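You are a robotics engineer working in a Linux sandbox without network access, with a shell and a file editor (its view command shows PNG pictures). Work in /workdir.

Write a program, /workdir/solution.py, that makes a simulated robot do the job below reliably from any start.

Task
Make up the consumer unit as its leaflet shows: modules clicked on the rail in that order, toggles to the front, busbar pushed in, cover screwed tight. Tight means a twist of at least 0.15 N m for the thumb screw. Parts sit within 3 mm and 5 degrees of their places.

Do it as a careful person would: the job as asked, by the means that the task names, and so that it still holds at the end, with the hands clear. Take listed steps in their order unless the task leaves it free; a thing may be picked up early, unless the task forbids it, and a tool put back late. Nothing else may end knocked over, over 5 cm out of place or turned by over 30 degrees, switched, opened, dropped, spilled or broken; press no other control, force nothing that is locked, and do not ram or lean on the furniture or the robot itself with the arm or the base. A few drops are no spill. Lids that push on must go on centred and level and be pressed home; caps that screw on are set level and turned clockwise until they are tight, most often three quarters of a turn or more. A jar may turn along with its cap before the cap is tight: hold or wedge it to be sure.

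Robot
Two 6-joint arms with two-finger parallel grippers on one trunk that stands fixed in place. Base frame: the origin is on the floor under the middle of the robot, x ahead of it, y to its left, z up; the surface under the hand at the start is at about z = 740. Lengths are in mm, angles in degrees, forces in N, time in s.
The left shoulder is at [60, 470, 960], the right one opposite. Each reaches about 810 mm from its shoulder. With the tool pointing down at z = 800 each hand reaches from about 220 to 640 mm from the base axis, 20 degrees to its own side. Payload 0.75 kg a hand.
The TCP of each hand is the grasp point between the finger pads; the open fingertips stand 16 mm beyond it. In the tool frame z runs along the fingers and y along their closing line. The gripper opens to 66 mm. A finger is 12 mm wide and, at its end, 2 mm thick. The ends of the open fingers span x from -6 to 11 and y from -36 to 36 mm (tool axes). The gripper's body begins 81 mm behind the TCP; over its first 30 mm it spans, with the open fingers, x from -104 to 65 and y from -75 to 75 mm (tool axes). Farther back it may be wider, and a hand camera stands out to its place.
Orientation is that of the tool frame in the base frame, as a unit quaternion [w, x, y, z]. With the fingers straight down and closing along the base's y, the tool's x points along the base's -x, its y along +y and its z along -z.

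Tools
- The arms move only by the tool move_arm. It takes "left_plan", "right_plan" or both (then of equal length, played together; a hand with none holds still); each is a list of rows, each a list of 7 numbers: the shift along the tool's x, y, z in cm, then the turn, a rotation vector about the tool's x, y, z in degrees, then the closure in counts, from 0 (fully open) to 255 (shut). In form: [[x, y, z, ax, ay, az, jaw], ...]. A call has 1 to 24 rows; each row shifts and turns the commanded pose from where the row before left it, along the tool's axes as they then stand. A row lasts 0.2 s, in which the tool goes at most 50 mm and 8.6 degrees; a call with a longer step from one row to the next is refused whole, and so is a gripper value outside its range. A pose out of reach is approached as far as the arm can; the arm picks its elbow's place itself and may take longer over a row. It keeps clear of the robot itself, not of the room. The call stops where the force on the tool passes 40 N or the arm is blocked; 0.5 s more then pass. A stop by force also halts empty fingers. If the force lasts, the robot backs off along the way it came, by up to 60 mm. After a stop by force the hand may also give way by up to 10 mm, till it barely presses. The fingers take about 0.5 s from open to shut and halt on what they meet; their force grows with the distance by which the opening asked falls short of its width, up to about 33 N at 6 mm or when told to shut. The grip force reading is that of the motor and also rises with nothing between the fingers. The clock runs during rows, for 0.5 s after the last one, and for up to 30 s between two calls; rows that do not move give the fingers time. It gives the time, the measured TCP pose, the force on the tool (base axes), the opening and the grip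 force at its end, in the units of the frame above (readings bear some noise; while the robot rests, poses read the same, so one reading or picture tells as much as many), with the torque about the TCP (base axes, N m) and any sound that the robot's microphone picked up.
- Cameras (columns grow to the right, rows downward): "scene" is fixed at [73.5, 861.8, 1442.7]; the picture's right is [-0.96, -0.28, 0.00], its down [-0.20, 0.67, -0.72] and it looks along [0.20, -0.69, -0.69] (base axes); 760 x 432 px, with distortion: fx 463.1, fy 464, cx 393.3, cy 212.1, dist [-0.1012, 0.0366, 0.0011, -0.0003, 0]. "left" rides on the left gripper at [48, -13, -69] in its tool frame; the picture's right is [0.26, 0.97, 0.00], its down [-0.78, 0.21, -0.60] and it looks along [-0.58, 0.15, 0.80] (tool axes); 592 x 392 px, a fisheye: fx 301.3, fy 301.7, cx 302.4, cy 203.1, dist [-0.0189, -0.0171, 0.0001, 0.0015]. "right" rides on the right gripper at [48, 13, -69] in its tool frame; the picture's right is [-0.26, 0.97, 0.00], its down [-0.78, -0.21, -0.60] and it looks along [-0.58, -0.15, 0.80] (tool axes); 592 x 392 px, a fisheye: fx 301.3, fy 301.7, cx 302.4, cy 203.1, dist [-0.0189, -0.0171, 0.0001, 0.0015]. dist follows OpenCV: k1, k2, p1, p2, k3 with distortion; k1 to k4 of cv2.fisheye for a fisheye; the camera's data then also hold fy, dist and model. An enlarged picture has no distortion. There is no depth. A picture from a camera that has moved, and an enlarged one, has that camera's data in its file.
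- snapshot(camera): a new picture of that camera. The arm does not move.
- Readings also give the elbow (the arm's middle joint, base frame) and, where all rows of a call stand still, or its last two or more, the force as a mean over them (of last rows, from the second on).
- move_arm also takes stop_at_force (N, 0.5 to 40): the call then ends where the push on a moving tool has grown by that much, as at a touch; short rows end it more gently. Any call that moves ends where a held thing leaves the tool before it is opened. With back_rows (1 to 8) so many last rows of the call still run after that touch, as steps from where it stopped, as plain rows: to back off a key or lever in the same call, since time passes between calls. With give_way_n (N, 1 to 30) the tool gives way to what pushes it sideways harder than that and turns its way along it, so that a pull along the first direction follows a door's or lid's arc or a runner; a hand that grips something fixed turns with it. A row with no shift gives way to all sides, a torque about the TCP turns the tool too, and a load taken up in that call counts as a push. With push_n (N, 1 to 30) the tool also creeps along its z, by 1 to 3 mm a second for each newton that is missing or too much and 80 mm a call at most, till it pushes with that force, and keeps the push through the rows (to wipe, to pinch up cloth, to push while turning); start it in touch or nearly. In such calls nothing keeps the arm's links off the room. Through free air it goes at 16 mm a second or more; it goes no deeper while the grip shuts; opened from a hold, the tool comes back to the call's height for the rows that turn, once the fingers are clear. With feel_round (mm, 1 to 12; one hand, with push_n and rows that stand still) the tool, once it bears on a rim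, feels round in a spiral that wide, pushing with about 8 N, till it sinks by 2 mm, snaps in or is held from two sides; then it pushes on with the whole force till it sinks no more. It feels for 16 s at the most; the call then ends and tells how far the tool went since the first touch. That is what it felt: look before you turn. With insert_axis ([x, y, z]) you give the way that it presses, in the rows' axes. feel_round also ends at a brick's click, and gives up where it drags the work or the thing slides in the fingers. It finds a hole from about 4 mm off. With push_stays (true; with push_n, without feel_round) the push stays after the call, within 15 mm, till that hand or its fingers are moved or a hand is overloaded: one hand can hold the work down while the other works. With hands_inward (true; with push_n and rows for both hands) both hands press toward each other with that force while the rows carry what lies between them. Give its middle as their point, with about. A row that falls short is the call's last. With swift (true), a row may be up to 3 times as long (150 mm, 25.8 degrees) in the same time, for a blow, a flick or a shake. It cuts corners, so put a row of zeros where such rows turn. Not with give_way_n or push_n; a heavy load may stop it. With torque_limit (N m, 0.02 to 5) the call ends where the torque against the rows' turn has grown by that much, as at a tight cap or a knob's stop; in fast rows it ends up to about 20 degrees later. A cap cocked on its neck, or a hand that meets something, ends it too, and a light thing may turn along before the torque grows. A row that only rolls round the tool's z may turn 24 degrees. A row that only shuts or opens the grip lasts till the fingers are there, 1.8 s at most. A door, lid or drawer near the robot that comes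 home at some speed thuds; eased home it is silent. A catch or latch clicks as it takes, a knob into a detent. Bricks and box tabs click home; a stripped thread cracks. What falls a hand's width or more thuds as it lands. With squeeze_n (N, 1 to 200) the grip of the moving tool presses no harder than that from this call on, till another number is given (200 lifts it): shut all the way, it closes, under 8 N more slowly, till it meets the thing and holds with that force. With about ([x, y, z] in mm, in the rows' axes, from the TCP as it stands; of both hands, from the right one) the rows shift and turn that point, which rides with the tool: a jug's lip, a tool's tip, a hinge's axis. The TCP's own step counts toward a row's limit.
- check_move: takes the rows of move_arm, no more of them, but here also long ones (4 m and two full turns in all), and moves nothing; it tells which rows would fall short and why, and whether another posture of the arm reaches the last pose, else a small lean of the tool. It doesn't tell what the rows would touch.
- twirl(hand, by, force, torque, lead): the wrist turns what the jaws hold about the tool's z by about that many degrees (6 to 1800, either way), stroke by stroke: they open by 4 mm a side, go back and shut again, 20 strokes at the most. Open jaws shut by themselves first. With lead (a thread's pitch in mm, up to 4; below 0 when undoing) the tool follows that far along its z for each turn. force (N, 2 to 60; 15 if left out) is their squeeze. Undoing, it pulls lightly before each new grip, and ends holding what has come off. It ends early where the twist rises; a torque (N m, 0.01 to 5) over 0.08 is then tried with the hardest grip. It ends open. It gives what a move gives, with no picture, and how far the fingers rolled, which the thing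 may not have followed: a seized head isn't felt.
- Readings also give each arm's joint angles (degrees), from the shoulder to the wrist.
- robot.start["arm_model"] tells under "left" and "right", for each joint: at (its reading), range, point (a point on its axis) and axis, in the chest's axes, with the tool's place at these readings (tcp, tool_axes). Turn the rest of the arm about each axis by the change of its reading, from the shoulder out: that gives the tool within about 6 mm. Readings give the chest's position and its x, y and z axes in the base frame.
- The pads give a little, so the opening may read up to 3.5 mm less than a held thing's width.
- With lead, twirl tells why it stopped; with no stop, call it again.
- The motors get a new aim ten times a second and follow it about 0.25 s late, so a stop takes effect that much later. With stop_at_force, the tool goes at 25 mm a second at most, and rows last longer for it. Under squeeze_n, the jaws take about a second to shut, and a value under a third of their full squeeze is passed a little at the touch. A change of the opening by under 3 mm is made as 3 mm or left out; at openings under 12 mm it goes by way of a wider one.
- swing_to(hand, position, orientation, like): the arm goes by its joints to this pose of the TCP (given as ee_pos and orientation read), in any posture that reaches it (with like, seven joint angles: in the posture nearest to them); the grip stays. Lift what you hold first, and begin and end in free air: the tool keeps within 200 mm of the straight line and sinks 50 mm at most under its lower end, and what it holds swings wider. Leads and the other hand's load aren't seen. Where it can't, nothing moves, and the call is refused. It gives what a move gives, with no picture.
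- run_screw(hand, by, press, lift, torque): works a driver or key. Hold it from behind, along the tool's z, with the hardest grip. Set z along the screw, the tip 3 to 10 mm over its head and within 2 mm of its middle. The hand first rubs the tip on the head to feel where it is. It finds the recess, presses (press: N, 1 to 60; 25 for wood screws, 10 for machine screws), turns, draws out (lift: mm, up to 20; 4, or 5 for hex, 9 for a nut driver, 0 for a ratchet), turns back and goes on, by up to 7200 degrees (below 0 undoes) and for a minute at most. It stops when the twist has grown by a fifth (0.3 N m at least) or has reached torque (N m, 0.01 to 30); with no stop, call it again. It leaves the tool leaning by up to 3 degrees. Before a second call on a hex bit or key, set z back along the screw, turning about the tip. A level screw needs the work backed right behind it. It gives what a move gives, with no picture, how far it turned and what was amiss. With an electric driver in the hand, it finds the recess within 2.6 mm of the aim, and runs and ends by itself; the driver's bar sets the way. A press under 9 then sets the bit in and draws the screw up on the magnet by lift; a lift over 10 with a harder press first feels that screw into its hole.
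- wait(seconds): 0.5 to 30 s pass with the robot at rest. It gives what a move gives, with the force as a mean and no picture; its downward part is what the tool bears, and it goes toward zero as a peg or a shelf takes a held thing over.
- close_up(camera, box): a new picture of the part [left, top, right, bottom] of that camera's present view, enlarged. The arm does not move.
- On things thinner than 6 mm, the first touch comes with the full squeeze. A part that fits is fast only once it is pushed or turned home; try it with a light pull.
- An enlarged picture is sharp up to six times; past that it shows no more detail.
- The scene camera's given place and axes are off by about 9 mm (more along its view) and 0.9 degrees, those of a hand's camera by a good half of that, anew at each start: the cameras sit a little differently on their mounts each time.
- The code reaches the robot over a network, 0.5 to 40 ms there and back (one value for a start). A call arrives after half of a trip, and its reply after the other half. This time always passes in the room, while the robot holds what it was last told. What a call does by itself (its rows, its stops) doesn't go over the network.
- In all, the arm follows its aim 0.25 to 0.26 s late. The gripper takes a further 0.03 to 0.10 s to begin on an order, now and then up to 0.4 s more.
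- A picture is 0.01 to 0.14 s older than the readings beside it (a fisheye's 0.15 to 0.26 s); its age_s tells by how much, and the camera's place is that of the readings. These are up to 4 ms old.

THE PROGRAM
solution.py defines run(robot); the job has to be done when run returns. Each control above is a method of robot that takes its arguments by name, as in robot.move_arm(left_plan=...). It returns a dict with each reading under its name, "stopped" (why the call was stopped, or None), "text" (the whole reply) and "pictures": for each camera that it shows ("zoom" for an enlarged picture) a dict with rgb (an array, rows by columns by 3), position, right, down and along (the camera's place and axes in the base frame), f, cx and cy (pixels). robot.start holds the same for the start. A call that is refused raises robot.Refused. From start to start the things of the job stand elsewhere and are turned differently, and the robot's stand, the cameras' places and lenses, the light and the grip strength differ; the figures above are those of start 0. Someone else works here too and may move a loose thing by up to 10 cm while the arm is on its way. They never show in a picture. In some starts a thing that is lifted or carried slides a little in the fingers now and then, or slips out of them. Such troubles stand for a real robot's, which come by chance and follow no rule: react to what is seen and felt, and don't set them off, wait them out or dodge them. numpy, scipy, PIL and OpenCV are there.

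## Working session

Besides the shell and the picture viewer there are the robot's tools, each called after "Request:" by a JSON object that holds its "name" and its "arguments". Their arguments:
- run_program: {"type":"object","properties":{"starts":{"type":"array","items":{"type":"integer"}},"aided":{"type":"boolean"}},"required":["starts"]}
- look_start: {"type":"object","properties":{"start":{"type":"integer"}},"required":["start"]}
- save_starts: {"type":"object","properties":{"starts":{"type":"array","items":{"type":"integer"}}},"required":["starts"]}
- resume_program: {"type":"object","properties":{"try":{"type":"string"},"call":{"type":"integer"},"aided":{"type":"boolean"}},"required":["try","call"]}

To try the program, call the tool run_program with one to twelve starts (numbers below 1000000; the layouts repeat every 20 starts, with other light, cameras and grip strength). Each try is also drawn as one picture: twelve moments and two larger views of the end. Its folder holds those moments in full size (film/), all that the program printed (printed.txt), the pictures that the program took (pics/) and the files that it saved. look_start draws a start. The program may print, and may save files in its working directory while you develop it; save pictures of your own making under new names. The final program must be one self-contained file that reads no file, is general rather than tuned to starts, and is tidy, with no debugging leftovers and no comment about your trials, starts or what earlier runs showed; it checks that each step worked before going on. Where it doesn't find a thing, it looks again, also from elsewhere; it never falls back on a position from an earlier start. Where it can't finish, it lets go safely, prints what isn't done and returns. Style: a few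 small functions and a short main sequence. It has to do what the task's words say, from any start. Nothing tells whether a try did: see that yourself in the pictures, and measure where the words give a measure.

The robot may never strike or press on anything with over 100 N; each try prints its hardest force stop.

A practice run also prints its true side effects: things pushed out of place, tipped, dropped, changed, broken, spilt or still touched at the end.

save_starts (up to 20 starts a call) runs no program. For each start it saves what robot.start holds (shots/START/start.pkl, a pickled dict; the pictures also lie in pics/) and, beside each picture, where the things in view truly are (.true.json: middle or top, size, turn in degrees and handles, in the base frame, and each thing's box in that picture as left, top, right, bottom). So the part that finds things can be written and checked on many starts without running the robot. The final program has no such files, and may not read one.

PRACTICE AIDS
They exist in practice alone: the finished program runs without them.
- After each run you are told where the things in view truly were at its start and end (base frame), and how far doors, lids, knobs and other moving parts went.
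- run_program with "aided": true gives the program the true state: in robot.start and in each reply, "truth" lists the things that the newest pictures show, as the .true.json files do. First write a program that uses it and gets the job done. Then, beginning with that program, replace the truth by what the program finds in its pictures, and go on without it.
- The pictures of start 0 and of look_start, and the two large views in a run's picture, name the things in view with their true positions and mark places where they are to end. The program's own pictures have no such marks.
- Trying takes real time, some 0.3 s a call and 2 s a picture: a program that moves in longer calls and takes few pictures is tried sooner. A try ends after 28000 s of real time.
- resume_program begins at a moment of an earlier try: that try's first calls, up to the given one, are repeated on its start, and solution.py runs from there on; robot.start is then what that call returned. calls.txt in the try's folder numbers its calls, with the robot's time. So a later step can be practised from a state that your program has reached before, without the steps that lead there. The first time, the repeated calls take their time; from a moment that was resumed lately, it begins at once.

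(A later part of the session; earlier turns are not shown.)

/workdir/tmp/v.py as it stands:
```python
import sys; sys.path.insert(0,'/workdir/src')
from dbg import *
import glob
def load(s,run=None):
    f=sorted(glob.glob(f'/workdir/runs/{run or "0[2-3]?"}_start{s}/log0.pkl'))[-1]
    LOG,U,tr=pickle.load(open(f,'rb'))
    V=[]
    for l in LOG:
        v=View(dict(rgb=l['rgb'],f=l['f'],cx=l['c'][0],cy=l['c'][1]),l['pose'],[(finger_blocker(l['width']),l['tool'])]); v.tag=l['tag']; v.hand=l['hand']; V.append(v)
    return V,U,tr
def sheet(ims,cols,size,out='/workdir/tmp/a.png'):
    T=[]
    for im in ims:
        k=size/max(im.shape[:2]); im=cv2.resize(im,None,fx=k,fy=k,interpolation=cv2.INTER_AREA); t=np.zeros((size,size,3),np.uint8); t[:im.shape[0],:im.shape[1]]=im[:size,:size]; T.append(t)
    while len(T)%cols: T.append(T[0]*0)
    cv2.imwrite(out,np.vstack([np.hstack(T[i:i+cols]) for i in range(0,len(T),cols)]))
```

```bash
cd /workdir; cat src/bench.py src/parts.py
```

```text
from plan import *
import dbg  # dev


# ---------------------------------------------------------------- what is known of the bench

class Bench:
    """The two arms, and the things with the places where they were last seen."""
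    PARKED = {'left': down((280, 520, 1050), 0), 'right': down((280, -380, 1050), 0)}
    SIGHTS = [(-300, 10), (-170, 50), (-20, 130), (120, 120), (200, 0), (270, 110), (340, -20), (420, 80)]     # from the unit

    def __init__(self, robot, loose):
        self.arms = self.left, self.right = Arm(robot, 'left'), Arm(robot, 'right')
        self.board, self.unit, self.loose = Thing('board', board_shape()), Thing('unit', unit_shape()), loose
        self.level, self.working, self.rng = TABLE + BOARD_HEIGHT, None, np.random.default_rng(0)
        self.last_grasp = False         # whether the left hand's load is gripped fit to go to its place
        self.shunned = []               # points where putting something down has failed
        self.rail = -0.8                # how far behind their seats the modules seem to be as they click
        self.posts, self.screws = {}, {}        # by their x: where the posts' bores are, and the screws that are in them

    def things(self, but=None):
        for arm in self.arms:
            if arm.load:
                arm.load.pose = arm.pose @ arm.grasp
        return [t for t in (self.unit, *self.loose, *self.screws.values()) if t is not but and (t is self.unit or not t.lost)]

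    def missing(self):
        return [t for t in (self.unit, *self.loose) if t.lost]

    def blockers(self, but):
        return [(stand_shape(), np.eye(4)), *((t.shape, t.pose) for t in self.things(but))]

    def relief(self, but):
        return Relief(self.board, self.things(but))

    def pick(self, name):
        """The loose thing of that name; of two alike, the one on the unit, or else the upright one or the one farther back."""
        def rank(thing):
            x, y, _ = apply(inv(self.unit.pose) @ thing.pose, thing.middle)
            return abs(x) < 125 and abs(y) < 95, thing.pose[2, 2] > 0.9, y

        alike = [t for t in self.loose if t.name == name and not t.lost]
        if not alike:
            raise Trouble(f'no {name} part was found')
        return max(alike, key=rank)

    def fitted(self, thing, place):
        """From now on the thing is part of the unit."""
        self.loose.remove(thing)
        self.unit.shape.join(thing.shape, place[:3, 3])

    def use(self, arm):
        """Gets the other arm out of this one's way."""
        other = self.right if arm is self.left else self.left
        if self.working is not arm:
            other.travel(self.PARKED[other.hand], 880)
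        self.working = arm

    def find_unit(self, arm):
        """Looks along the bench till the unit shows."""
        for y in 240, 120, 380, 0, 500, 240, -100:
            target = np.array([370, y, self.level])
            for view in overview(arm, target, self.rng):
                T, score = spot(view, self.unit, target)
                dbg.log('spot', y, '%.2f' % score, dbg.pv(T), dbg.keep('first', arm, view))  # dev
                if score > 0.8:
                    return levelled(T, self.level)
        raise Trouble('the unit was not found')

    def calibrate(self, arm):
        """Finds the camera's mount and the joints' offsets by looking at the fingers and the unit."""
        unit, seen = self.unit, arm.sightings
        self.use(arm)
        for _ in range(3):
            if measure_fingers(arm) > 0.8:
                break
            arm.go(shift(z=15) @ arm.pose @ turn(z=40))
        for _ in range(3):
            unit.pose = unit.pose if self.left.sightings else self.find_unit(arm)
            for pose in varied_outlooks(arm, unit.pose[:3, 3], self.rng):
                arm.go(pose)
                view = arm.look(apply(unit.pose, unit.corners), 25 if len(seen) < 2 else 12)
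                T, score = best_fit(view, unit.shape, unit.pose, (12, 12, 8, 2, 2, 3) if seen else (15, 15, 15, 3, 3, 5), tries=30)
                T, score = (T, score) if score > 0.82 else spot(view, unit, unit.pose[:3, 3])
                dbg.log('cal', arm.hand, arm.q.round(), 'score %.2f' % score, gap(unit.pose, T), dbg.keep('cal', arm, view))  # dev
                if score > 0.78:
                    seen.append((arm.q - arm.PLAY * arm.side, inv(arm.pose) @ T))
                    unit.pose, worst = solve_offsets(self.arms, unit.pose)
                    dbg.log('offsets', self.left.offset, self.right.offset, 'worst %.1f' % worst, 'unit', dbg.pv(unit.pose))  # dev
                    if worst > 4.5:
                        seen.clear()
            if len(seen) >= 4:
                self.level = unit.pose[2, 3]
                return
        self.left.sightings, self.right.sightings = [], []
        raise Trouble(f'the {arm.hand} arm could not be calibrated')

    def survey(self):
        """Finds all things afresh; while any is missing, looks again from elsewhere."""
        for arm in self.arms:
            if len(arm.sightings) < 4:
                self.calibrate(arm)
        views = {arm: [] for arm in self.arms}
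        for thing in self.unit, *self.loose:
            thing.lost = True
        for again in range(3):
            for arm in sorted(self.arms, key=lambda arm: arm is not self.working):
                targets = apply(self.unit.pose, np.c_[self.SIGHTS + again * self.rng.uniform(-40, 40, (8, 2)), np.zeros(8)])
                for target in targets[(targets[:, 1] > 40) == (arm is self.left)][::1 if arm is self.left else -1]:
                    self.use(arm)
                    arm.grip(66, at_once=False)
                    views[arm] += overview(arm, target, self.rng)
                    dbg.keep('s', arm, views[arm][-1])  # dev
            self.search([group for group in views.values() if group], again == 2)
            if not self.missing():
                return

    def look_round(self, arm):
        """Seeks the missing things in three views of where the last of them was."""
        arm.grip(66, at_once=False)
        for near in [apply(thing.pose, thing.middle)[:2] for thing in self.missing() if thing.pose is not None][-1:]:
            views = [view for aside in ((-45, 0), (25, 45), (25, -45)) for view in overview(arm, np.r_[near + aside, self.level], self.rng)]
            if views:
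                self.note_knocks(views, near)
                self.search([views], False)

    def note_knocks(self, views, near):
        """Corrects the poses of the modules round a point that a falling thing has knocked awry."""
        for thing in [t for t in self.things() if t.name in TOPS and norm(t.pose[:2, 3] - near) < 130]:
            fits = [confirm(views, thing, thing.pose @ turn(y=lean), self.blockers(thing))[:2] for lean in (0, -14, 14, -28, 28)]
            T, score = max(fits, key=lambda r: r[1])
            if score > 0.75 and (score > fits[0][1] + 0.05 or norm(gap(thing.pose, fits[0][0])[3:]) > 7):
                dbg.log('knocked', thing.name, '%.2f' % score, gap(thing.pose, T))  # dev
                thing.pose = T

    def search(self, groups, everywhere):
        """Places the missing things where the views show them at rest: in all views together, then in each arm's own. What is
        still missing is sought as it may lie after a fall, round where it was or everywhere. Doubtful fits come last."""
        area, views, fits = apply(self.unit.pose, box_corners((-540, -200, 0), (540, 230, 0)))[:, :2], sum(groups, []), []
        if self.board.pose is None:
            self.find_board(views, area)
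        for group in [views] + groups * (len(groups) > 1):
            if self.missing():
                maps = EdgeMaps(group, area.min(0), area.max(0), 2.0)
                self.match(self.missing(), lambda thing: self.resting(maps, thing), group, fits, views)
        patches = apply(self.unit.pose, list(product(range(-440, 441, 176), (-85, 100), [0]))) if everywhere else []
        for thing in self.loose:
            former = {tuple(apply(T, thing.middle)[:2]) for T in (thing.let_go_at, thing.pose) if T is not None}
            for x, y, *_ in *former, *patches:
                group = best_views(views, list(product([x - 50, x, x + 50], [y - 50, y, y + 50], [self.level + 30])), 4)
                if thing.lost and group:
                    self.match([thing], lambda thing: self.fallen(group, thing, x, y), group, fits, views, 0.04 if thing.name in HUES else 0.08)
        self.accept(fits, 0, views)
        if everywhere:
            self.accept(fits, 0.75, views, nameless=True)

    def resting(self, maps, thing):
        return [T for T in maps.sweep(thing, self.level) if thing is self.unit or not overlap(thing, T, self.unit)]

    def fallen(self, views, thing, x, y):
        covered = all(t.name == 'screw' for t in self.loose)
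        maps = EdgeMaps(views, np.array([x, y]) - 111, np.array([x, y]) + 112, 3.0, thing.name)
        return maps.rummage(thing, [self.level, self.level + WALL_TOP + COVER_TOP][:1 + covered], self.relief(thing))

    def match(self, things, guess, group, fits, views, doubt=0.0):
        """Adds the group's fits of the things at their former poses and at guessed ones, first a few; accepts the good ones."""
        hunches = {}
        for depth, least in (3, 0.8), (20, 0.72):
            for shape, thing in {thing.shape: thing for thing in things if thing.lost}.items():
                alike = [t for t in things if t.lost and t.shape is shape]
                if shape not in hunches:
                    hunches[shape] = iter([t.pose for t in alike if t.pose is not None] + guess(thing))
                for pose in islice((T for T in hunches[shape] if not self.barred(thing, T)), depth + len(alike)):
                    for T, score, seen in (confirm(group, thing, T, self.blockers(thing)) for T in lookalikes(thing, pose)):
                        if score > 0.72 + doubt:
                            fits.append((score - 0.08 * (T[2, 2] < 0.99), shape, T, seen))
                self.accept(fits, least, views)

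    def accept(self, fits, least, views, nameless=False):
        """Places missing things by the fits that score over the least, best first; of two alike, the one that was nearer.
        With nameless, a module that hides its toggle is taken for one that was lost nearby."""
        for score, shape, T, seen in sorted((fit for fit in fits if fit[0] > least), key=lambda fit: -fit[0]):
            for thing in sorted(self.missing(), key=lambda t: t.pose is not None and norm(gap(t.pose, T)[:3])):
                if thing.shape is shape and not self.barred(thing, T):
                    name = voted_name(seen, thing, self.blockers(thing))
                    likely = nameless and thing.name in TOPS and thing.pose is not None and norm(gap(thing.pose, T)[:2]) < 170
                    if name == thing.name or likely and name is None:
                        self.place(thing, T, views)
                        dbg.log('found', thing.name, name, least, '%.2f' % score, dbg.pv(thing.pose))  # dev
                        break

    def barred(self, thing, T):
        """Whether the thing can't be at T: another is there, or it would have to stand without a hole to stand in."""
        holes = np.r_[apply(self.board.pose, [(75, 115, 0), (128, 115, 0)]), apply(self.unit.pose, [(-POST_X, POST_Y, 0), (POST_X, POST_Y, 0)])]
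        unheld = thing.stands and T[2, 2] > 0.9 and norm(holes[:, :2] - T[:2, 3], axis=1).min() > 14
        return unheld or thing is not self.unit and any(overlap(thing, T, t) > (0.5 if T[2, 2] < 0.98 else 0.15) for t in self.things(thing)[1:])

    def place(self, thing, T, views):
        """Notes where a thing was found. The blank's two ends differ only by a hole; unless that shows, it faces as before.
        The busbar's top looks like its bottom; its ends point as they did when it left the hand."""
        if thing.name == 'busbar' and thing.let_go_at is not None and T[:3, 0] @ thing.let_go_at[:3, 0] < 0:
            T = T @ rolled(y=180)
        if thing.name == 'blank':
            former = self.board.pose if thing.pose is None else thing.pose
            if hole_votes(views, thing, T, self.blockers(thing)) + 0.5 * T[:3, 1] @ former[:3, 1] < 0:
                T = T @ turn(z=180)
        in_unit = thing is not self.unit and overlap(thing, T, self.unit)
        thing.pose, thing.lost = T if in_unit else rested(thing, T, self.board), False

    def find_board(self, views, area):
        poses = EdgeMaps(views, area.min(0), area.max(0), 5.0).sweep(self.board, self.level)[:3]
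        poses = [T for pose in poses for T in lookalikes(self.board, pose) if T[:3, 0] @ self.unit.pose[:3, 0] > 0.7]
        sights = [(view, self.board.shape) for view in views]
        fits = [fit(sights, T, leeway(T, (8, 8, 0.01, 0.01, 0.01, 1)), (12, 8, 5), self.blockers(None))
                for T in (*poses, self.unit.pose @ shift(y=30))]
        dbg.log('board', [(round(s, 2), dbg.pv(inv(self.unit.pose) @ T)[[0, 1, 5]]) for T, s in fits])  # dev
        self.board.pose = max(fits, key=lambda r: r[1])[0]

    def refind(self, view, thing, spread, echoes=()):
        """Corrects a thing's pose by a picture, trying the given echoes of it too."""
        others, spreads = self.blockers(thing), [spread, np.multiply(spread, (4, 4, 1, 1, 1, 3)), (7, 7, 3, 8, 8, 4)]
        T, spreads = (levelled(thing.pose, self.level), spreads[:2]) if thing is self.unit else (thing.pose, spreads)
        T, score = track(view, thing, T, spreads, None, others, echoes)
        dbg.log('  refind', thing.name, '%.2f' % score, gap(thing.pose, T), dbg.show(view, [(thing.shape, T)], thing.name, others))  # dev
        if score < 0.55 or norm(gap(thing.pose, T)[:3]) > 14 and name_of(view, thing, T, others) not in (thing.name, None):
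            thing.lost = True
            raise Trouble(f'the {thing.name} part is not where it was')
        thing.pose, thing.lost = T, False

    def refine(self, arm, thing):
        """Corrects a thing's pose by a picture from close by, if that shows it clearly."""
        view, others = arm.look(apply(thing.pose, thing.corners)), self.blockers(thing)
        T, score = best_fit(view, thing.shape, thing.pose, (2.5, 2.5, 2.5, 0.7, 0.7, 1.5), None, 8, others)
        dbg.log('  refine', thing.name, '%.2f' % score, gap(thing.pose, T), dbg.show(view, [(thing.shape, T)], 'near', others))  # dev
        if score > 0.72:
            thing.pose = T

    def check_load(self, arm, view, spread):
        """Finds how the load sits in the fingers."""
        thing, spreads = arm.load, [spread, np.multiply(spread, (3, 1, 3, 2, 6, 2))]
        T, score = track(view, thing, arm.pose @ arm.grasp, spreads, arm.pose @ shift(z=10), self.blockers(thing))
        dbg.log('  held', thing.name, '%.2f' % score, gap(arm.grasp, inv(arm.pose) @ T), 'w', arm.width, dbg.show(view, [(thing.shape, T)], 'held', self.blockers(thing)))  # dev
        if score < 0.45:
            raise Trouble(f'the {thing.name} part has slid in the fingers')
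        arm.grasp = inv(arm.pose) @ T


def track(view, thing, T, spreads, frame, others, echoes=()):
    """The best fit near T within the first of the spreads or, while that is poor, within the next.
    The farther off another fit lies and the fewer edges it shows, the better it has to be."""
    best = best_fit(view, thing.shape, T, spreads[0], frame, 12, others)
    for spread in spreads[1:]:
        if best[1] < 0.72:
            G, score = best_fit(view, thing.shape, T, spread, frame, 30, others)
            margin = 0.02 + 0.004 * norm(gap(T, G)[:3]) + 3 / (visible(view, thing.shape, G, others).sum() + 1)
            best = (G, score) if score > best[1] + margin else best
    echoes = [best_fit(view, thing.shape, best[0] @ echo, spreads[0], frame, 1, others) for echo in echoes]
    return max([best, *((G, score - 0.03) for G, score in echoes)], key=lambda r: r[1])
from vis import *


# ---------------------------------------------------------------- the kit's parts
# Each has its origin under its middle, x along the rail to the right, y to the back, z up.

RAIL_Y, RAIL_TOP, WALL_TOP, RIB_TOP, POST_TOP = 15.0, 20.0, 21.8, 30.0, 60.0
POST_X, POST_Y = 85.0, -72.0
FOOT, SHOULDER, NOSE_TOP, NOSE = 5.5, 43.6, 63.3, 22.4
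PITCH, SEAT_Z, TABLE, BOARD_HEIGHT, STAND_X = 18.0, 14.0, 740.0, 9.0, 179.0
COVER_TOP, HANDLE_X, HANDLE_Y, HANDLE_TOP = 41.3, 117.2, 3.0, 57.4


def unit_shape():
    s = Shape()
    s.rect(-125, 125, -95, 95, WALL_TOP, 0.7, 5)
    s.rect(-121.3, 121.3, -91.3, 91.3, WALL_TOP, -0.7, 5)
    s.solid(-125, 125, -95, 95, 0, 4)
    s.solid(-105, 105, RAIL_Y - 17.3, RAIL_Y + 17.3, RAIL_TOP - 2, RAIL_TOP)
    for a in -1, 1:
        s.solid(a * 125, a * 121.3, -95, 95, 0, WALL_TOP)
        s.solid(-125, 125, a * 95, a * 91.3, 0, WALL_TOP)
        s.solid(a * POST_X - 5, a * POST_X + 5, POST_Y - 5, POST_Y + 5, 0, POST_TOP)
        s.ring(a * POST_X, POST_Y, POST_TOP, 6.9, 0.7)
        s.ring(a * POST_X, POST_Y, POST_TOP, 2.6, -1)
        s.block(a * 100.1, a * 103.9, RAIL_Y - 22.3, RAIL_Y + 22.3, RAIL_TOP, 32.9)
        s.path([(-100, RAIL_Y + a * 17.3, RAIL_TOP), (100, RAIL_Y + a * 17.3, RAIL_TOP)], 0, 4)
        s.solid(a * 15, a * 95, 71, 81, 0, 20)
    for x in range(-90, 91, 20):
        s.rect(x - 6, x + 6, RAIL_Y - 2.5, RAIL_Y + 2.5, RAIL_TOP, -1, 2)
    for x in -35, 50:
        s.block(x - 3.5, x + 3.5, -75.8, -27.4, 4, RIB_TOP, 0.5, 4)
    return s


@lru_cache
def module_shape(poles, plain=False):
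    s, w = Shape(), poles * PITCH / 2 - 0.3
    s.block(-w, w, -41, 41, FOOT, SHOULDER)
    s.block(-w, w, -NOSE, NOSE, SHOULDER, NOSE_TOP)
    for a in -1, 1:
        s.solid(-w, w, a * 18.2, a * 41, 0, FOOT)
        s.path([(-w, a * 41, 0), (w, a * 41, 0)])
        for x in -w, w:
            s.path([(x, a * 41, FOOT), (x, a * 41, 0), (x, a * 18.2, 0), (x, a * 18.2, FOOT), (x, 0, FOOT)])
    if not plain:
        for x, y in product(PITCH * (np.arange(poles) - (poles - 1) / 2), (-32.2, 32.2)):
            s.ring(x, y, SHOULDER + 0.1, 4.1, -1)
        s.rect(1 - w, w - 1, -20.4, 8.4, NOSE_TOP, -1, 2)
        s.block(2.4 - w, w - 2.4, -15.2, -7.6, NOSE_TOP, 72, 0, 2)
    return s


def busbar_shape():
    s = Shape()
    s.solid(-65, 65, -6.9, 6.9, 0, 13.6)
    s.rect(-64.6, 64.6, -6.6, 6.6, 14, 0, 2)
    s.rect(-65, 65, -6.9, 6.9, 0.3, 0, 4)
    for x, y in product((-64.9, 64.9), (-6.8, 6.8)):
        s.path([(x, y, 0), (x, y, 14)])
    for x in PITCH * np.arange(-3, 4):
        s.path([(x + 2, 7, 7.3), (x + 2, 16.7, 7.3), (x - 2, 16.7, 7.3), (x - 2, 7, 7.3)], 0, 1.2)
    return s


def cover_shape():
    s = Shape()
    s.rect(-125, 125, -95, 95, COVER_TOP, 0.5, 5)
    s.rect(-125, 125, -95, 95, 0, 0, 8)
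    s.rect(-100.7, 100.7, -9.2, 39.1, COVER_TOP, 0, 5)
    s.rect(-54.7, 54.7, -66.7, -53.3, COVER_TOP, -1, 3)
    s.solid(-125, 125, -95, -9.2, 0, COVER_TOP)
    s.solid(-125, 125, 39.1, 95, 0, COVER_TOP)
    for a in -1, 1:
        s.solid(a * 100.7, a * 125, -95, 95, 0, COVER_TOP)
        s.ring(a * POST_X, POST_Y, COVER_TOP, 4.6, -1)
        s.block(a * (HANDLE_X - 5), a * (HANDLE_X + 5), HANDLE_Y - 21, HANDLE_Y + 21, COVER_TOP, HANDLE_TOP, -0.5)
    return s


@lru_cache
def screw_shape():
    s = Shape()
    for r, z0, z1 in (2, 0, 12), (6.5, 12, 16), (11.45, 16, 27):
        s.cylinder(r, z0, z1)
    for r, z in (6.5, 12), (11.35, 16), (11.35, 26.9), (10.4, 28):
        s.ring(0, 0, z, r, 0, int(3 * r))
    return s


def finger_shape(width):
    """Both fingers in the tool's frame."""
    s = Shape()
    for a in -1, 1:
        def at(x, y, z):
            return x, a * (width / 2 + y), z
        s.path([at(16.2, 4.7, -30), at(7.35, 0, 16.4)], 0, 2.3)
        s.path([at(7.35, 0, 16.4), at(-2.35, -0.15, 16.1)], 0, 0.9)
        s.path([at(-2.35, -0.15, 16.1), at(-18.85, 4.33, -30)], 0, 2.3)
        s.path([at(7.35, 1.5, 16.4), at(16.5, 21.9, -30)], 0, 2.3)
        s.path([at(1.1, 1.7, -1.5), at(6.6, 4.7, -30)], 0, 2.8)
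    return s


def finger_blocker(width):
    s = Shape()
    for a in -1, 1:
        for up in range(6, 79, 6):
            s.solid(-3 - 0.36 * up, 8 + 0.2 * up, a * width / 2, a * (width / 2 + 2 + 0.45 * up), 16.5 - up, 22.5 - up)
    return s


@lru_cache
def hand_points(width):
    """Points on the fingers, and in their rail, the camera, its bracket and the wrist, in the tool's frame."""
    up = np.array([0, 5, 12, 25, 40, 60])
    fingers = [np.c_[x, a * (width / 2 + y), 16.4 - up]
               for a in (-1, 1) for x in (-2.5 - 0.36 * up, 7.5 + 0.2 * up) for y in (0 * up, 2 + 0.45 * up)]
    body = [product((-25, 0, 25), np.linspace(-78, 78, 7), (-81, -103)), product((44, 67), (-27, 0, 27), (-68, -100)),
            product((-52, -78, -104), (-26, 0, 26), [-104]), product([-118], (-26, 0, 26), (-120, -145)),
            product((-38, 0, 38), (-36, 36), range(-110, -241, -26))]
    return np.vstack([*fingers, *map(list, body)])


def board_shape():
    """The kit's board, with its top at z = 0, its two racks and its block for the screws."""
    s = Shape()
    s.rect(-420, 420, -150, 150, 0, 0, 8)
    s.solid(-420, 420, -150, 150, -BOARD_HEIGHT, 0)
    s.solid(163, 412, 40, 110, 0, 14)
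    s.solid(163, 367, -95, -25, 0, 14)
    s.block(60, 143, 100, 130, 0, 14)
    return s


def stand_shape():
    """The slab that bears the arms, in the base frame."""
    s = Shape()
    s.solid(-100, STAND_X, -650, 650, 785, 835)
    return s


Grasp = namedtuple('Grasp', 'pose span opening cost final')


def grasps(tip, along, lean, span, opening, cost=0.0, final=False):
    """The two grasps, one for each side of the camera, that have the fingertips at tip and the
    fingers' flats along a bearing, with the hand leaning that way."""
    return [Grasp(shift(*tip) @ turn(z=along) @ turn(y=lean) @ down((0, 0, 0), yaw) @ shift(-2.5, 0, -16.4),
                  span, opening, cost, final) for yaw in (180, 0)]


class Thing:
    """A part with the ways to grip it, its last known pose, and the poses in which it is found: its
    rests on the board and, besides these, its stands. Its twins are the motions that change nothing,
    its echoes those that change little."""

    def __init__(self, name, shape, grasps=(), rests=(np.eye(4),), stands=(), twins=(np.eye(4),), echoes=()):
        self.name, self.shape, self.grasps, self.pose, self.lost = name, shape, grasps, None, True
        self.rests, self.stands, self.twins, self.echoes = rests, stands, np.array(twins), echoes
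        self.corners = box_corners(shape.P.min(0), shape.P.max(0))
        self.middle = self.corners.mean(0)
        self.size = norm(self.corners[-1] - self.middle)
        points = np.random.default_rng(0).uniform(*self.corners[[0, -1]], (2000, 3))
        self.core = points[shape.holds(points, -4)][:24]
        self.uses = defaultdict(int)            # by hand and grasp
        self.let_go_at = None                   # its pose when it last left a hand

    def attitudes(self, tumbled):
        """Poses in which it is sought: at rest or, after a fall, leaning or lying on something else."""
        if not tumbled:
            return [*self.rests, *self.stands] if self.size < 62 else self.rests[:1]
        slopes, lifts = (range(0, 181, 20), (-4, 9, 22)) if self.size < 100 else ((0, 12, 24), (0, 12, 24, 36))
        turns = [turn(slope * np.cos(a), slope * np.sin(a)) for slope in slopes
                 for a in np.linspace(0, 2 * np.pi, int(18 * np.sin(np.radians(slope))) or 1, endpoint=False)]
        return [shift(z=lift - apply(T, self.shape.P)[:, 2].min()) @ T for T in turns for lift in lifts]


def module(name):
    """It is gripped by its nose, by its sides or, where it lies awkwardly, by the shoulder and the foot at one end."""
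    poles = 2 if name in ('red', 'black') else 1
    w, ways = poles * PITCH / 2 - 0.3, []
    ways += grasps((3.5, 0, 49), 0, 0, 2 * NOSE, 62, 0, True)[:1] + grasps((0, 0, 48), 0, 0, 2 * NOSE, 62)[1:]
    for lean, z, cost in (22, 49, 1), (42, 50.5, 1.5), (55, 51, 2), (68, 52, 2), (90, 57.5, 5), (112, 59.5, 8):
        for side in -1, 1:
            x = side * (max(w - 12, -2) if lean > 80 else -2)
            ways += grasps((x, 0, z), 0, side * lean, 2 * NOSE, 62, cost)
    ways += [g._replace(opening=52, cost=g.cost + 6, final=False) for g in ways]
    for lean in 0, -22, 22, -45, 45:
        ways += grasps((0, 0, 40), 90, lean, 2 * w, 2 * w + 15, 3 + abs(lean) / 20)
    for side, end, (lean, y, depth) in product((-1, 1), (-1, 1), ((0, 34, 12), (22, 32, 11), (42, 29, 10))):
        corner = shift(side * (w - depth), end * y, SHOULDER / 2) @ turn(y=side * 90)
        ways += [g._replace(pose=corner @ g.pose) for g in grasps((0, 0, 0), 90, end * lean, SHOULDER, 54, 12)]
    rests = [np.eye(4), shift(z=w) @ turn(y=90), shift(z=w) @ turn(y=-90)]
    return Thing(name, module_shape(poles, name == 'blank'), ways, rests)


def rolled(x=0.0, y=0.0):
    """A turn of the busbar about the middle of its body."""
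    return shift(z=7) @ turn(x, y) @ shift(z=-7)


def busbar():
    """It is gripped by its body from above as it lies or, to roll it over, across three of its teeth."""
    ways = [g for lean, x, opening in product((0, -20, 20, -38, 38), (-9, 9), (42, 19))
            for g in grasps((x, 0, 6.5), 0, lean, 13.5, opening, abs(lean) / 5 + 3 * (opening < 40), abs(lean) < 30)]
    ways += [g._replace(pose=rolled(a) @ g.pose, final=False) for a in (-90, 180) for g in ways if g.pose[0, 3] > 0]
    ways += [g._replace(pose=rolled(y=a) @ g.pose) for a in (0, 180) for lean, y, z in ((38, 11.8, 5.8), (52, 11, 6.7))
             for g in grasps((0, y, z), 90, lean, 40, 48, 4)]
    return Thing('busbar', busbar_shape(), ways, [rolled(a) for a in (0, 90, 180)], echoes=[shift(-PITCH), shift(PITCH)])


def cover():
    ways = [g for side in (-1, 1) for z, opening, cost in ((2.5, 30, 0), (5, 17, 3))
            for g in grasps((side * HANDLE_X, HANDLE_Y, COVER_TOP + z), side * 90, 0, 11.5, opening, cost, True)]
    return Thing('cover', cover_shape(), ways)


def screw():
    ways = [g for lean, x, z in [(0, 0, 18), (15, -1, 18), (30, -1.5, 18.5), (45, -2, 19.5), (60, -3, 20.5), (90, -4, 22),
                                 (120, -3, 23.5), (135, -2, 24.5), (150, -1.5, 25), (180, 0, 25)]
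            for g in grasps((x, 0, z), 0, lean, 22.6, 36, min(lean, 90) / 15, lean < 65)]
    ways = [g._replace(final=g.final and g.pose[2, 0] > -0.3) for g in ways]        # else the camera would not see the post
    ways += [g._replace(pose=turn(z=90) @ shift(z=22) @ turn(x=90) @ g.pose) for g in grasps((0, 0, 7), 0, 0, 13.5, 26, 9)]
    rests = [shift(z=11.5) @ turn(y=-90), shift(z=28) @ turn(y=180)]
    return Thing('screw', screw_shape(), ways, rests, [shift(z=2)], [turn(z=a) for a in range(0, 360, 15)])
```

View /workdir/runs/047_start129/film.png

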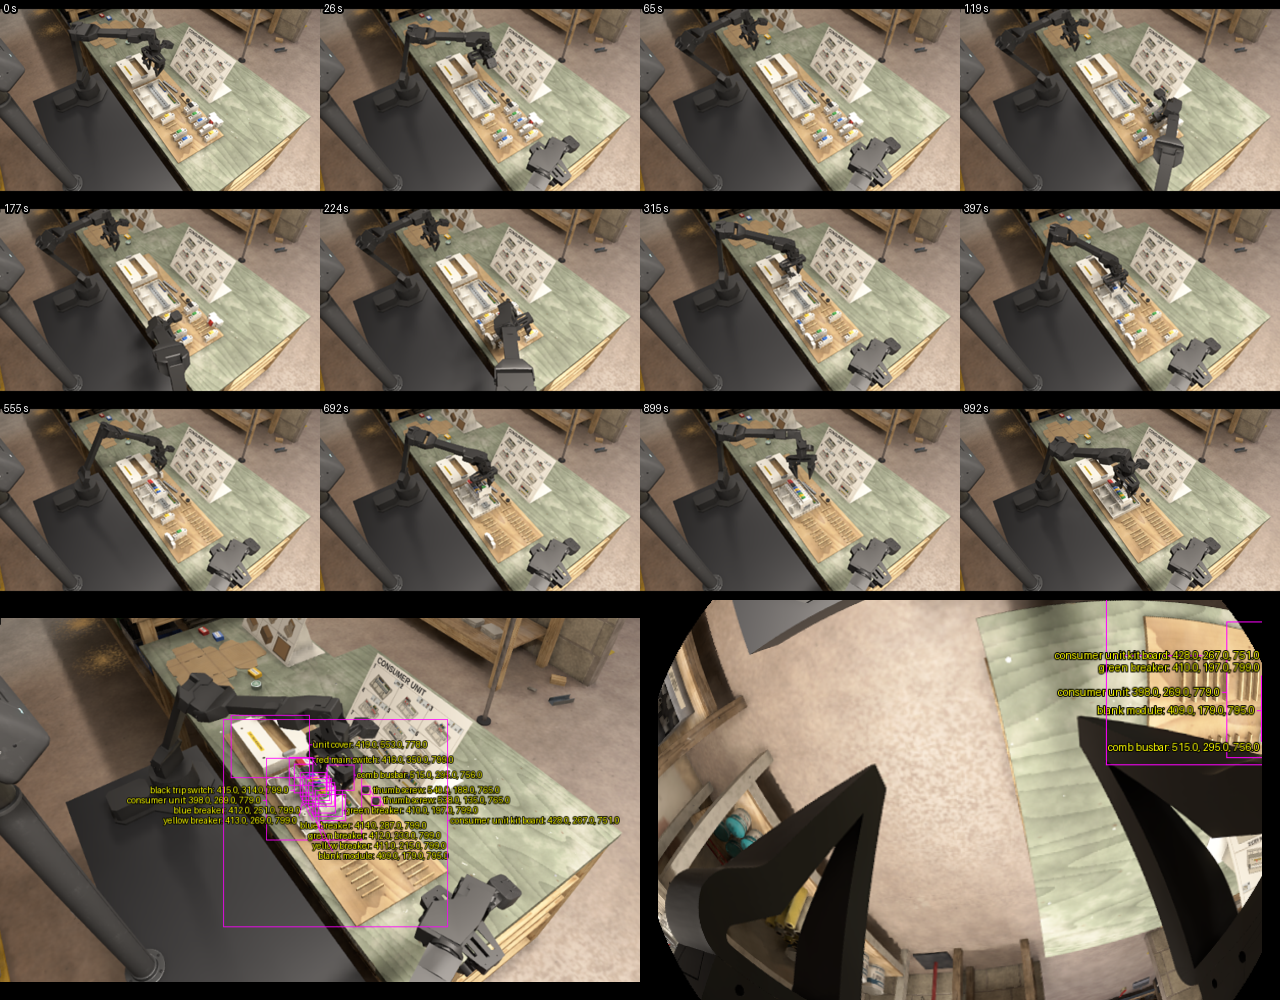

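View /workdir/runs/047_start134/film.png

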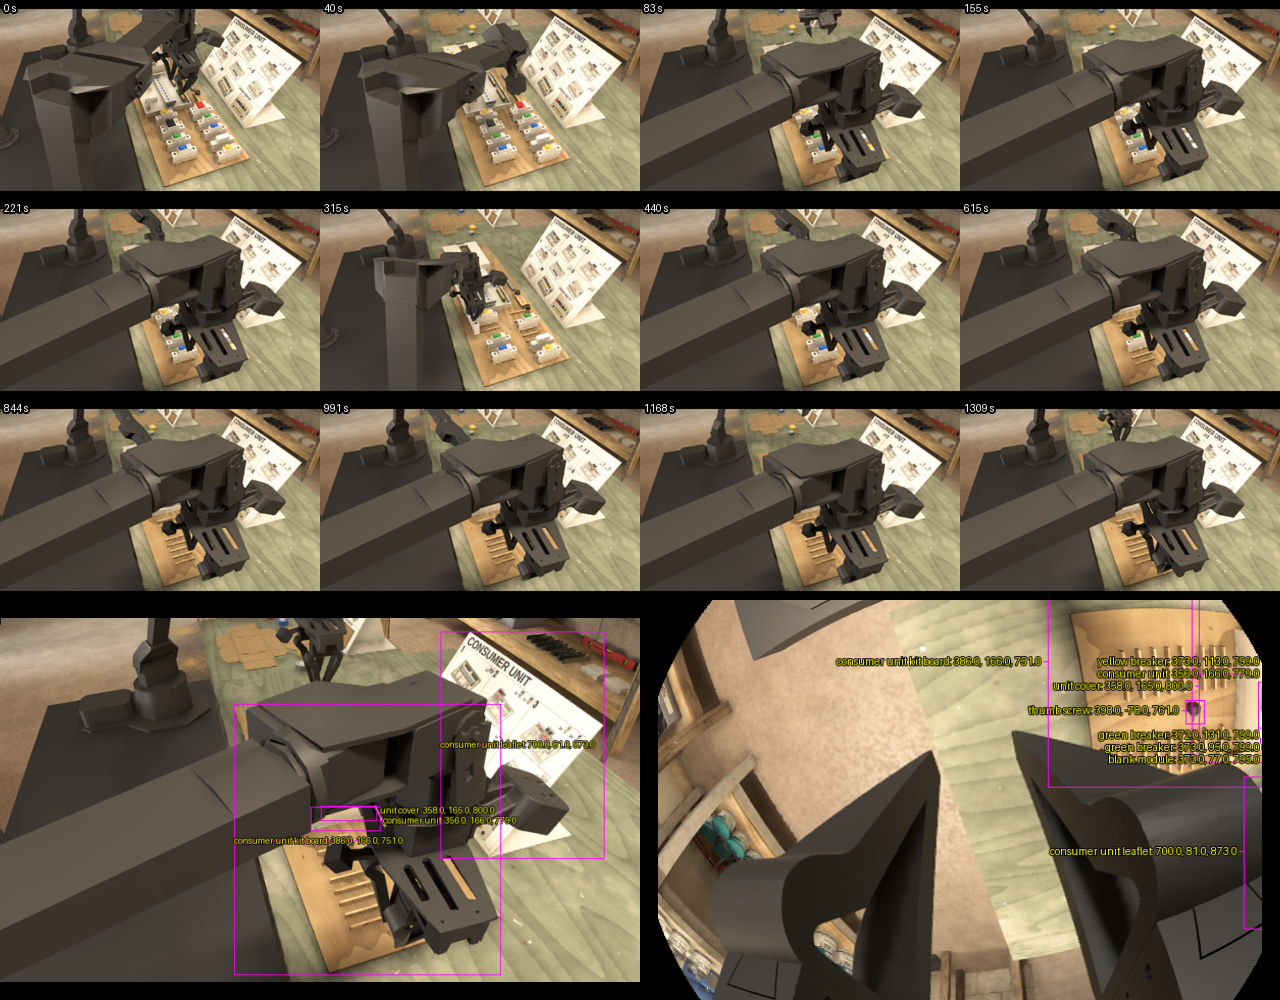

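Request:
{"name": "save_starts", "arguments": {"starts": [129,134]}}

```text
shots/129: start.pkl, pics/000_scene.true.json, pics/000_right.true.json, pics/000_left.true.json
shots/134: start.pkl, pics/000_scene.true.json, pics/000_right.true.json, pics/000_left.true.json
```

```bash
cd /workdir; cat tmp/seq.py tmp/shw.py tmp/off.py tmp/p3.py tmp/case.py; grep -n "left the tool" runs/047_start129/calls.txt runs/047_start134/calls.txt | cut -c1-250; ls runs/047_start129/pics | grep png | tail -5;  ls runs/047_start134/pics | grep png | tail -5; tail -3 runs/047_start129/calls.txt | cut -c1-300; nproc
```

```text
import sys,glob,json
d='/workdir/runs/'+sys.argv[1]
F=sorted(glob.glob(d+'/pics/*_zoom.json'),key=lambda f:int(f.split('/')[-1].split('_')[0]))
C=[l.split() for l in open(d+'/calls.txt')]; K=[c for c in C if c[3]=='close_up']; assert len(F)==len(K)
a,b=(map(float,sys.argv[2:4])) if len(sys.argv)>2 else (0,1e9); last=0
for c,f in zip(K,F):
    j=json.load(open(f))
    if a<=float(c[1])<=b: print(c[0],c[1],'+%d'%(int(c[0])-last),f.split('/')[-1][:3],[round(v) for v in j['position']],round(j['f']),end=' | ')
    last=int(c[0])
from v import *
d=sys.argv[1]; ims=[]
for k in sys.argv[2:]:
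    im=cv2.imread(f'/workdir/runs/{d}/pics/{int(k):03d}_zoom.png'); cv2.putText(im,k,(5,25),0,.9,(0,255,255),2); ims.append(im)
sheet(ims,3 if len(ims)<7 else 4,540 if len(ims)<7 else 420)
"""calibrates offline from the pictures of a try"""
from rep import *
import dbg
class Done(Exception): pass
class Fake:
    Refused=KeyError
    def __init__(s,run,no):
        s.start=pickle.load(open(f'/workdir/shots/{no}/start.pkl','rb')); s.run=run; s.k=ids(run,0,9999); s.i=0
        s.r={k:v for k,v in s.start.items() if k.startswith(('left','right'))}; s.r['stopped']=None; s.r['t']=0
    def move_arm(s,**kw):
        h='left' if 'left_plan' in kw else 'right'; a=getattr(s.b,h)
        s.r[h+'_grip_width']=float(np.interp(kw[h+'_plan'][-1][6],[0,90,170,255],[65.9,42.9,21.9,0]))
        q=a.q+a.lead; T=a.chain.forward(q)[0]; x,y,z,w=Rotation.from_matrix(T[:3,:3]).as_quat()
        s.r[h+'_ee_pos']=T[:3,3]; s.r[h+'_orientation']=[w,x,y,z]; s.r[h+'_joint angles']=np.insert(q,2,0)
        return dict(s.r)
    def close_up(s,camera,box):
        p=f'/workdir/runs/{s.run}/pics/{s.k[s.i]:03d}_zoom'; s.i+=1; j=json.load(open(p+'.json')); j['rgb']=cv2.imread(p+'.png')[:,:,::-1].copy()
        a=getattr(s.b,camera); q=a.chain.postures(camera_pose(j)@inv(a.read_mount)); assert np.isfinite(q).all(); a.q=q
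        return dict(pictures=dict(zoom=j))
def bench_of(run,no):
    f=f'/workdir/tmp/b_{run}.pkl'
    if not os.path.exists(f):
        dbg.show=lambda *a:0
        r=Fake(run,no); b=r.b=new(r); b.survey()
        for a in b.arms: a.robot=None; a.reply={a.hand+'_grip_width':66,'t':0}
        pickle.dump(b,open(f,'wb'))
    return refresh(pickle.load(open(f,'rb')))
if __name__=='__main__':
    dbg.log=print; bench_of(sys.argv[1],int(sys.argv[1].split('start')[1]))
from s116 import *
def why(b,y):
    rel=b.relief(y)
    for a in b.arms:
        for g in y.grasps:
            T=y.pose@g.pose
            if T[2,2]>-.35 or np.isnan(a.postures(T)).any(): continue
            c=grasp_costs(a,y,g.pose,g.opening,y.pose[None],rel)[0]
            pts=hand_points(g.opening); P=apply(T,pts); need=np.interp(pts[:,2],[-81,0],[10,1.5]); m=P[:,2]-rel.under(P,pts[:,2]<-60)-need
            if m.min()>-16: print(a.hand,'span',g.span,g.opening,'z',T[:3,2].round(2),'cost %.1f'%c,'q',a.postures(T).round(),'worst %.1f'%m.min(),pts[m.argmin()].round(),apply(inv(b.unit.pose),P[m.argmin()]).round())
if __name__=='__main__':
    b=refresh(pickle.load(open('b116_in.pkl','rb'))); y=[t for t in b.loose if t.name=='yellow'][0]
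    why(b,y); t=time.time()
    p=plan_grasp(b.arms,y,b.unit.pose@shift(54,RAIL_Y,SEAT_Z),b.board,b.relief(y)); print(p and (p[0].hand,p[1][1:],(y.pose@p[1].pose)[:3,2]),time.time()-t)
    b=refresh(restore(R(),'/workdir/runs/045_start119/ck_7.pkl')); y=[t for t in b.loose if t.name=='yellow'][0]
    y.pose=shift(394.64,-69.12,754.2)@turn(x=-48.3)@turn(z=-89.2); y.lost=False; why(b,y); t=time.time()
    p=plan_grasp(b.arms,y,b.unit.pose@shift(54,RAIL_Y,SEAT_Z),b.board,b.relief(y)); print(p and (p[0].hand,p[1][1:],(y.pose@p[1].pose)[:3,2]),time.time()-t)
from v import *
from exp import *
class R0:
    Refused=Exception
def case(no,k,run='046'):
    class U(pickle.Unpickler):
        def persistent_load(s,p): return R0()
    b,G,ev,seen=U(open(f'/workdir/runs/{run}_start{no}/case{k:02d}.pkl','rb')).load()
    G=[[View(dict(rgb=d['rgb'],f=d['f'],cx=d['c'][0],cy=d['c'][1]),d['pose'],d['blockers']) for d in g] for g in G]
    return refresh(b),G,ev,seen
def latest(seen):
    out={}
    for tr in seen:
        for t in tr: out[t['name'],t.get('id')]=t
    return out
if __name__=='__main__':
    b,G,ev,seen=case(int(sys.argv[1]),int(sys.argv[2]))
    print(len(seen)); print(seen[-1][:3])
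    sheet([v.rgb[:,:,::-1] for g in G for v in g][:6],3,660)
582_zoom.png
584_zoom.png
586_zoom.png
588_zoom.png
590_zoom.png
775_zoom.png
777_zoom.png
783_zoom.png
795_zoom.png
797_zoom.png
540 970.0 s close_up
541 987.5 s move_arm
542 991.9 s move_arm
2
```

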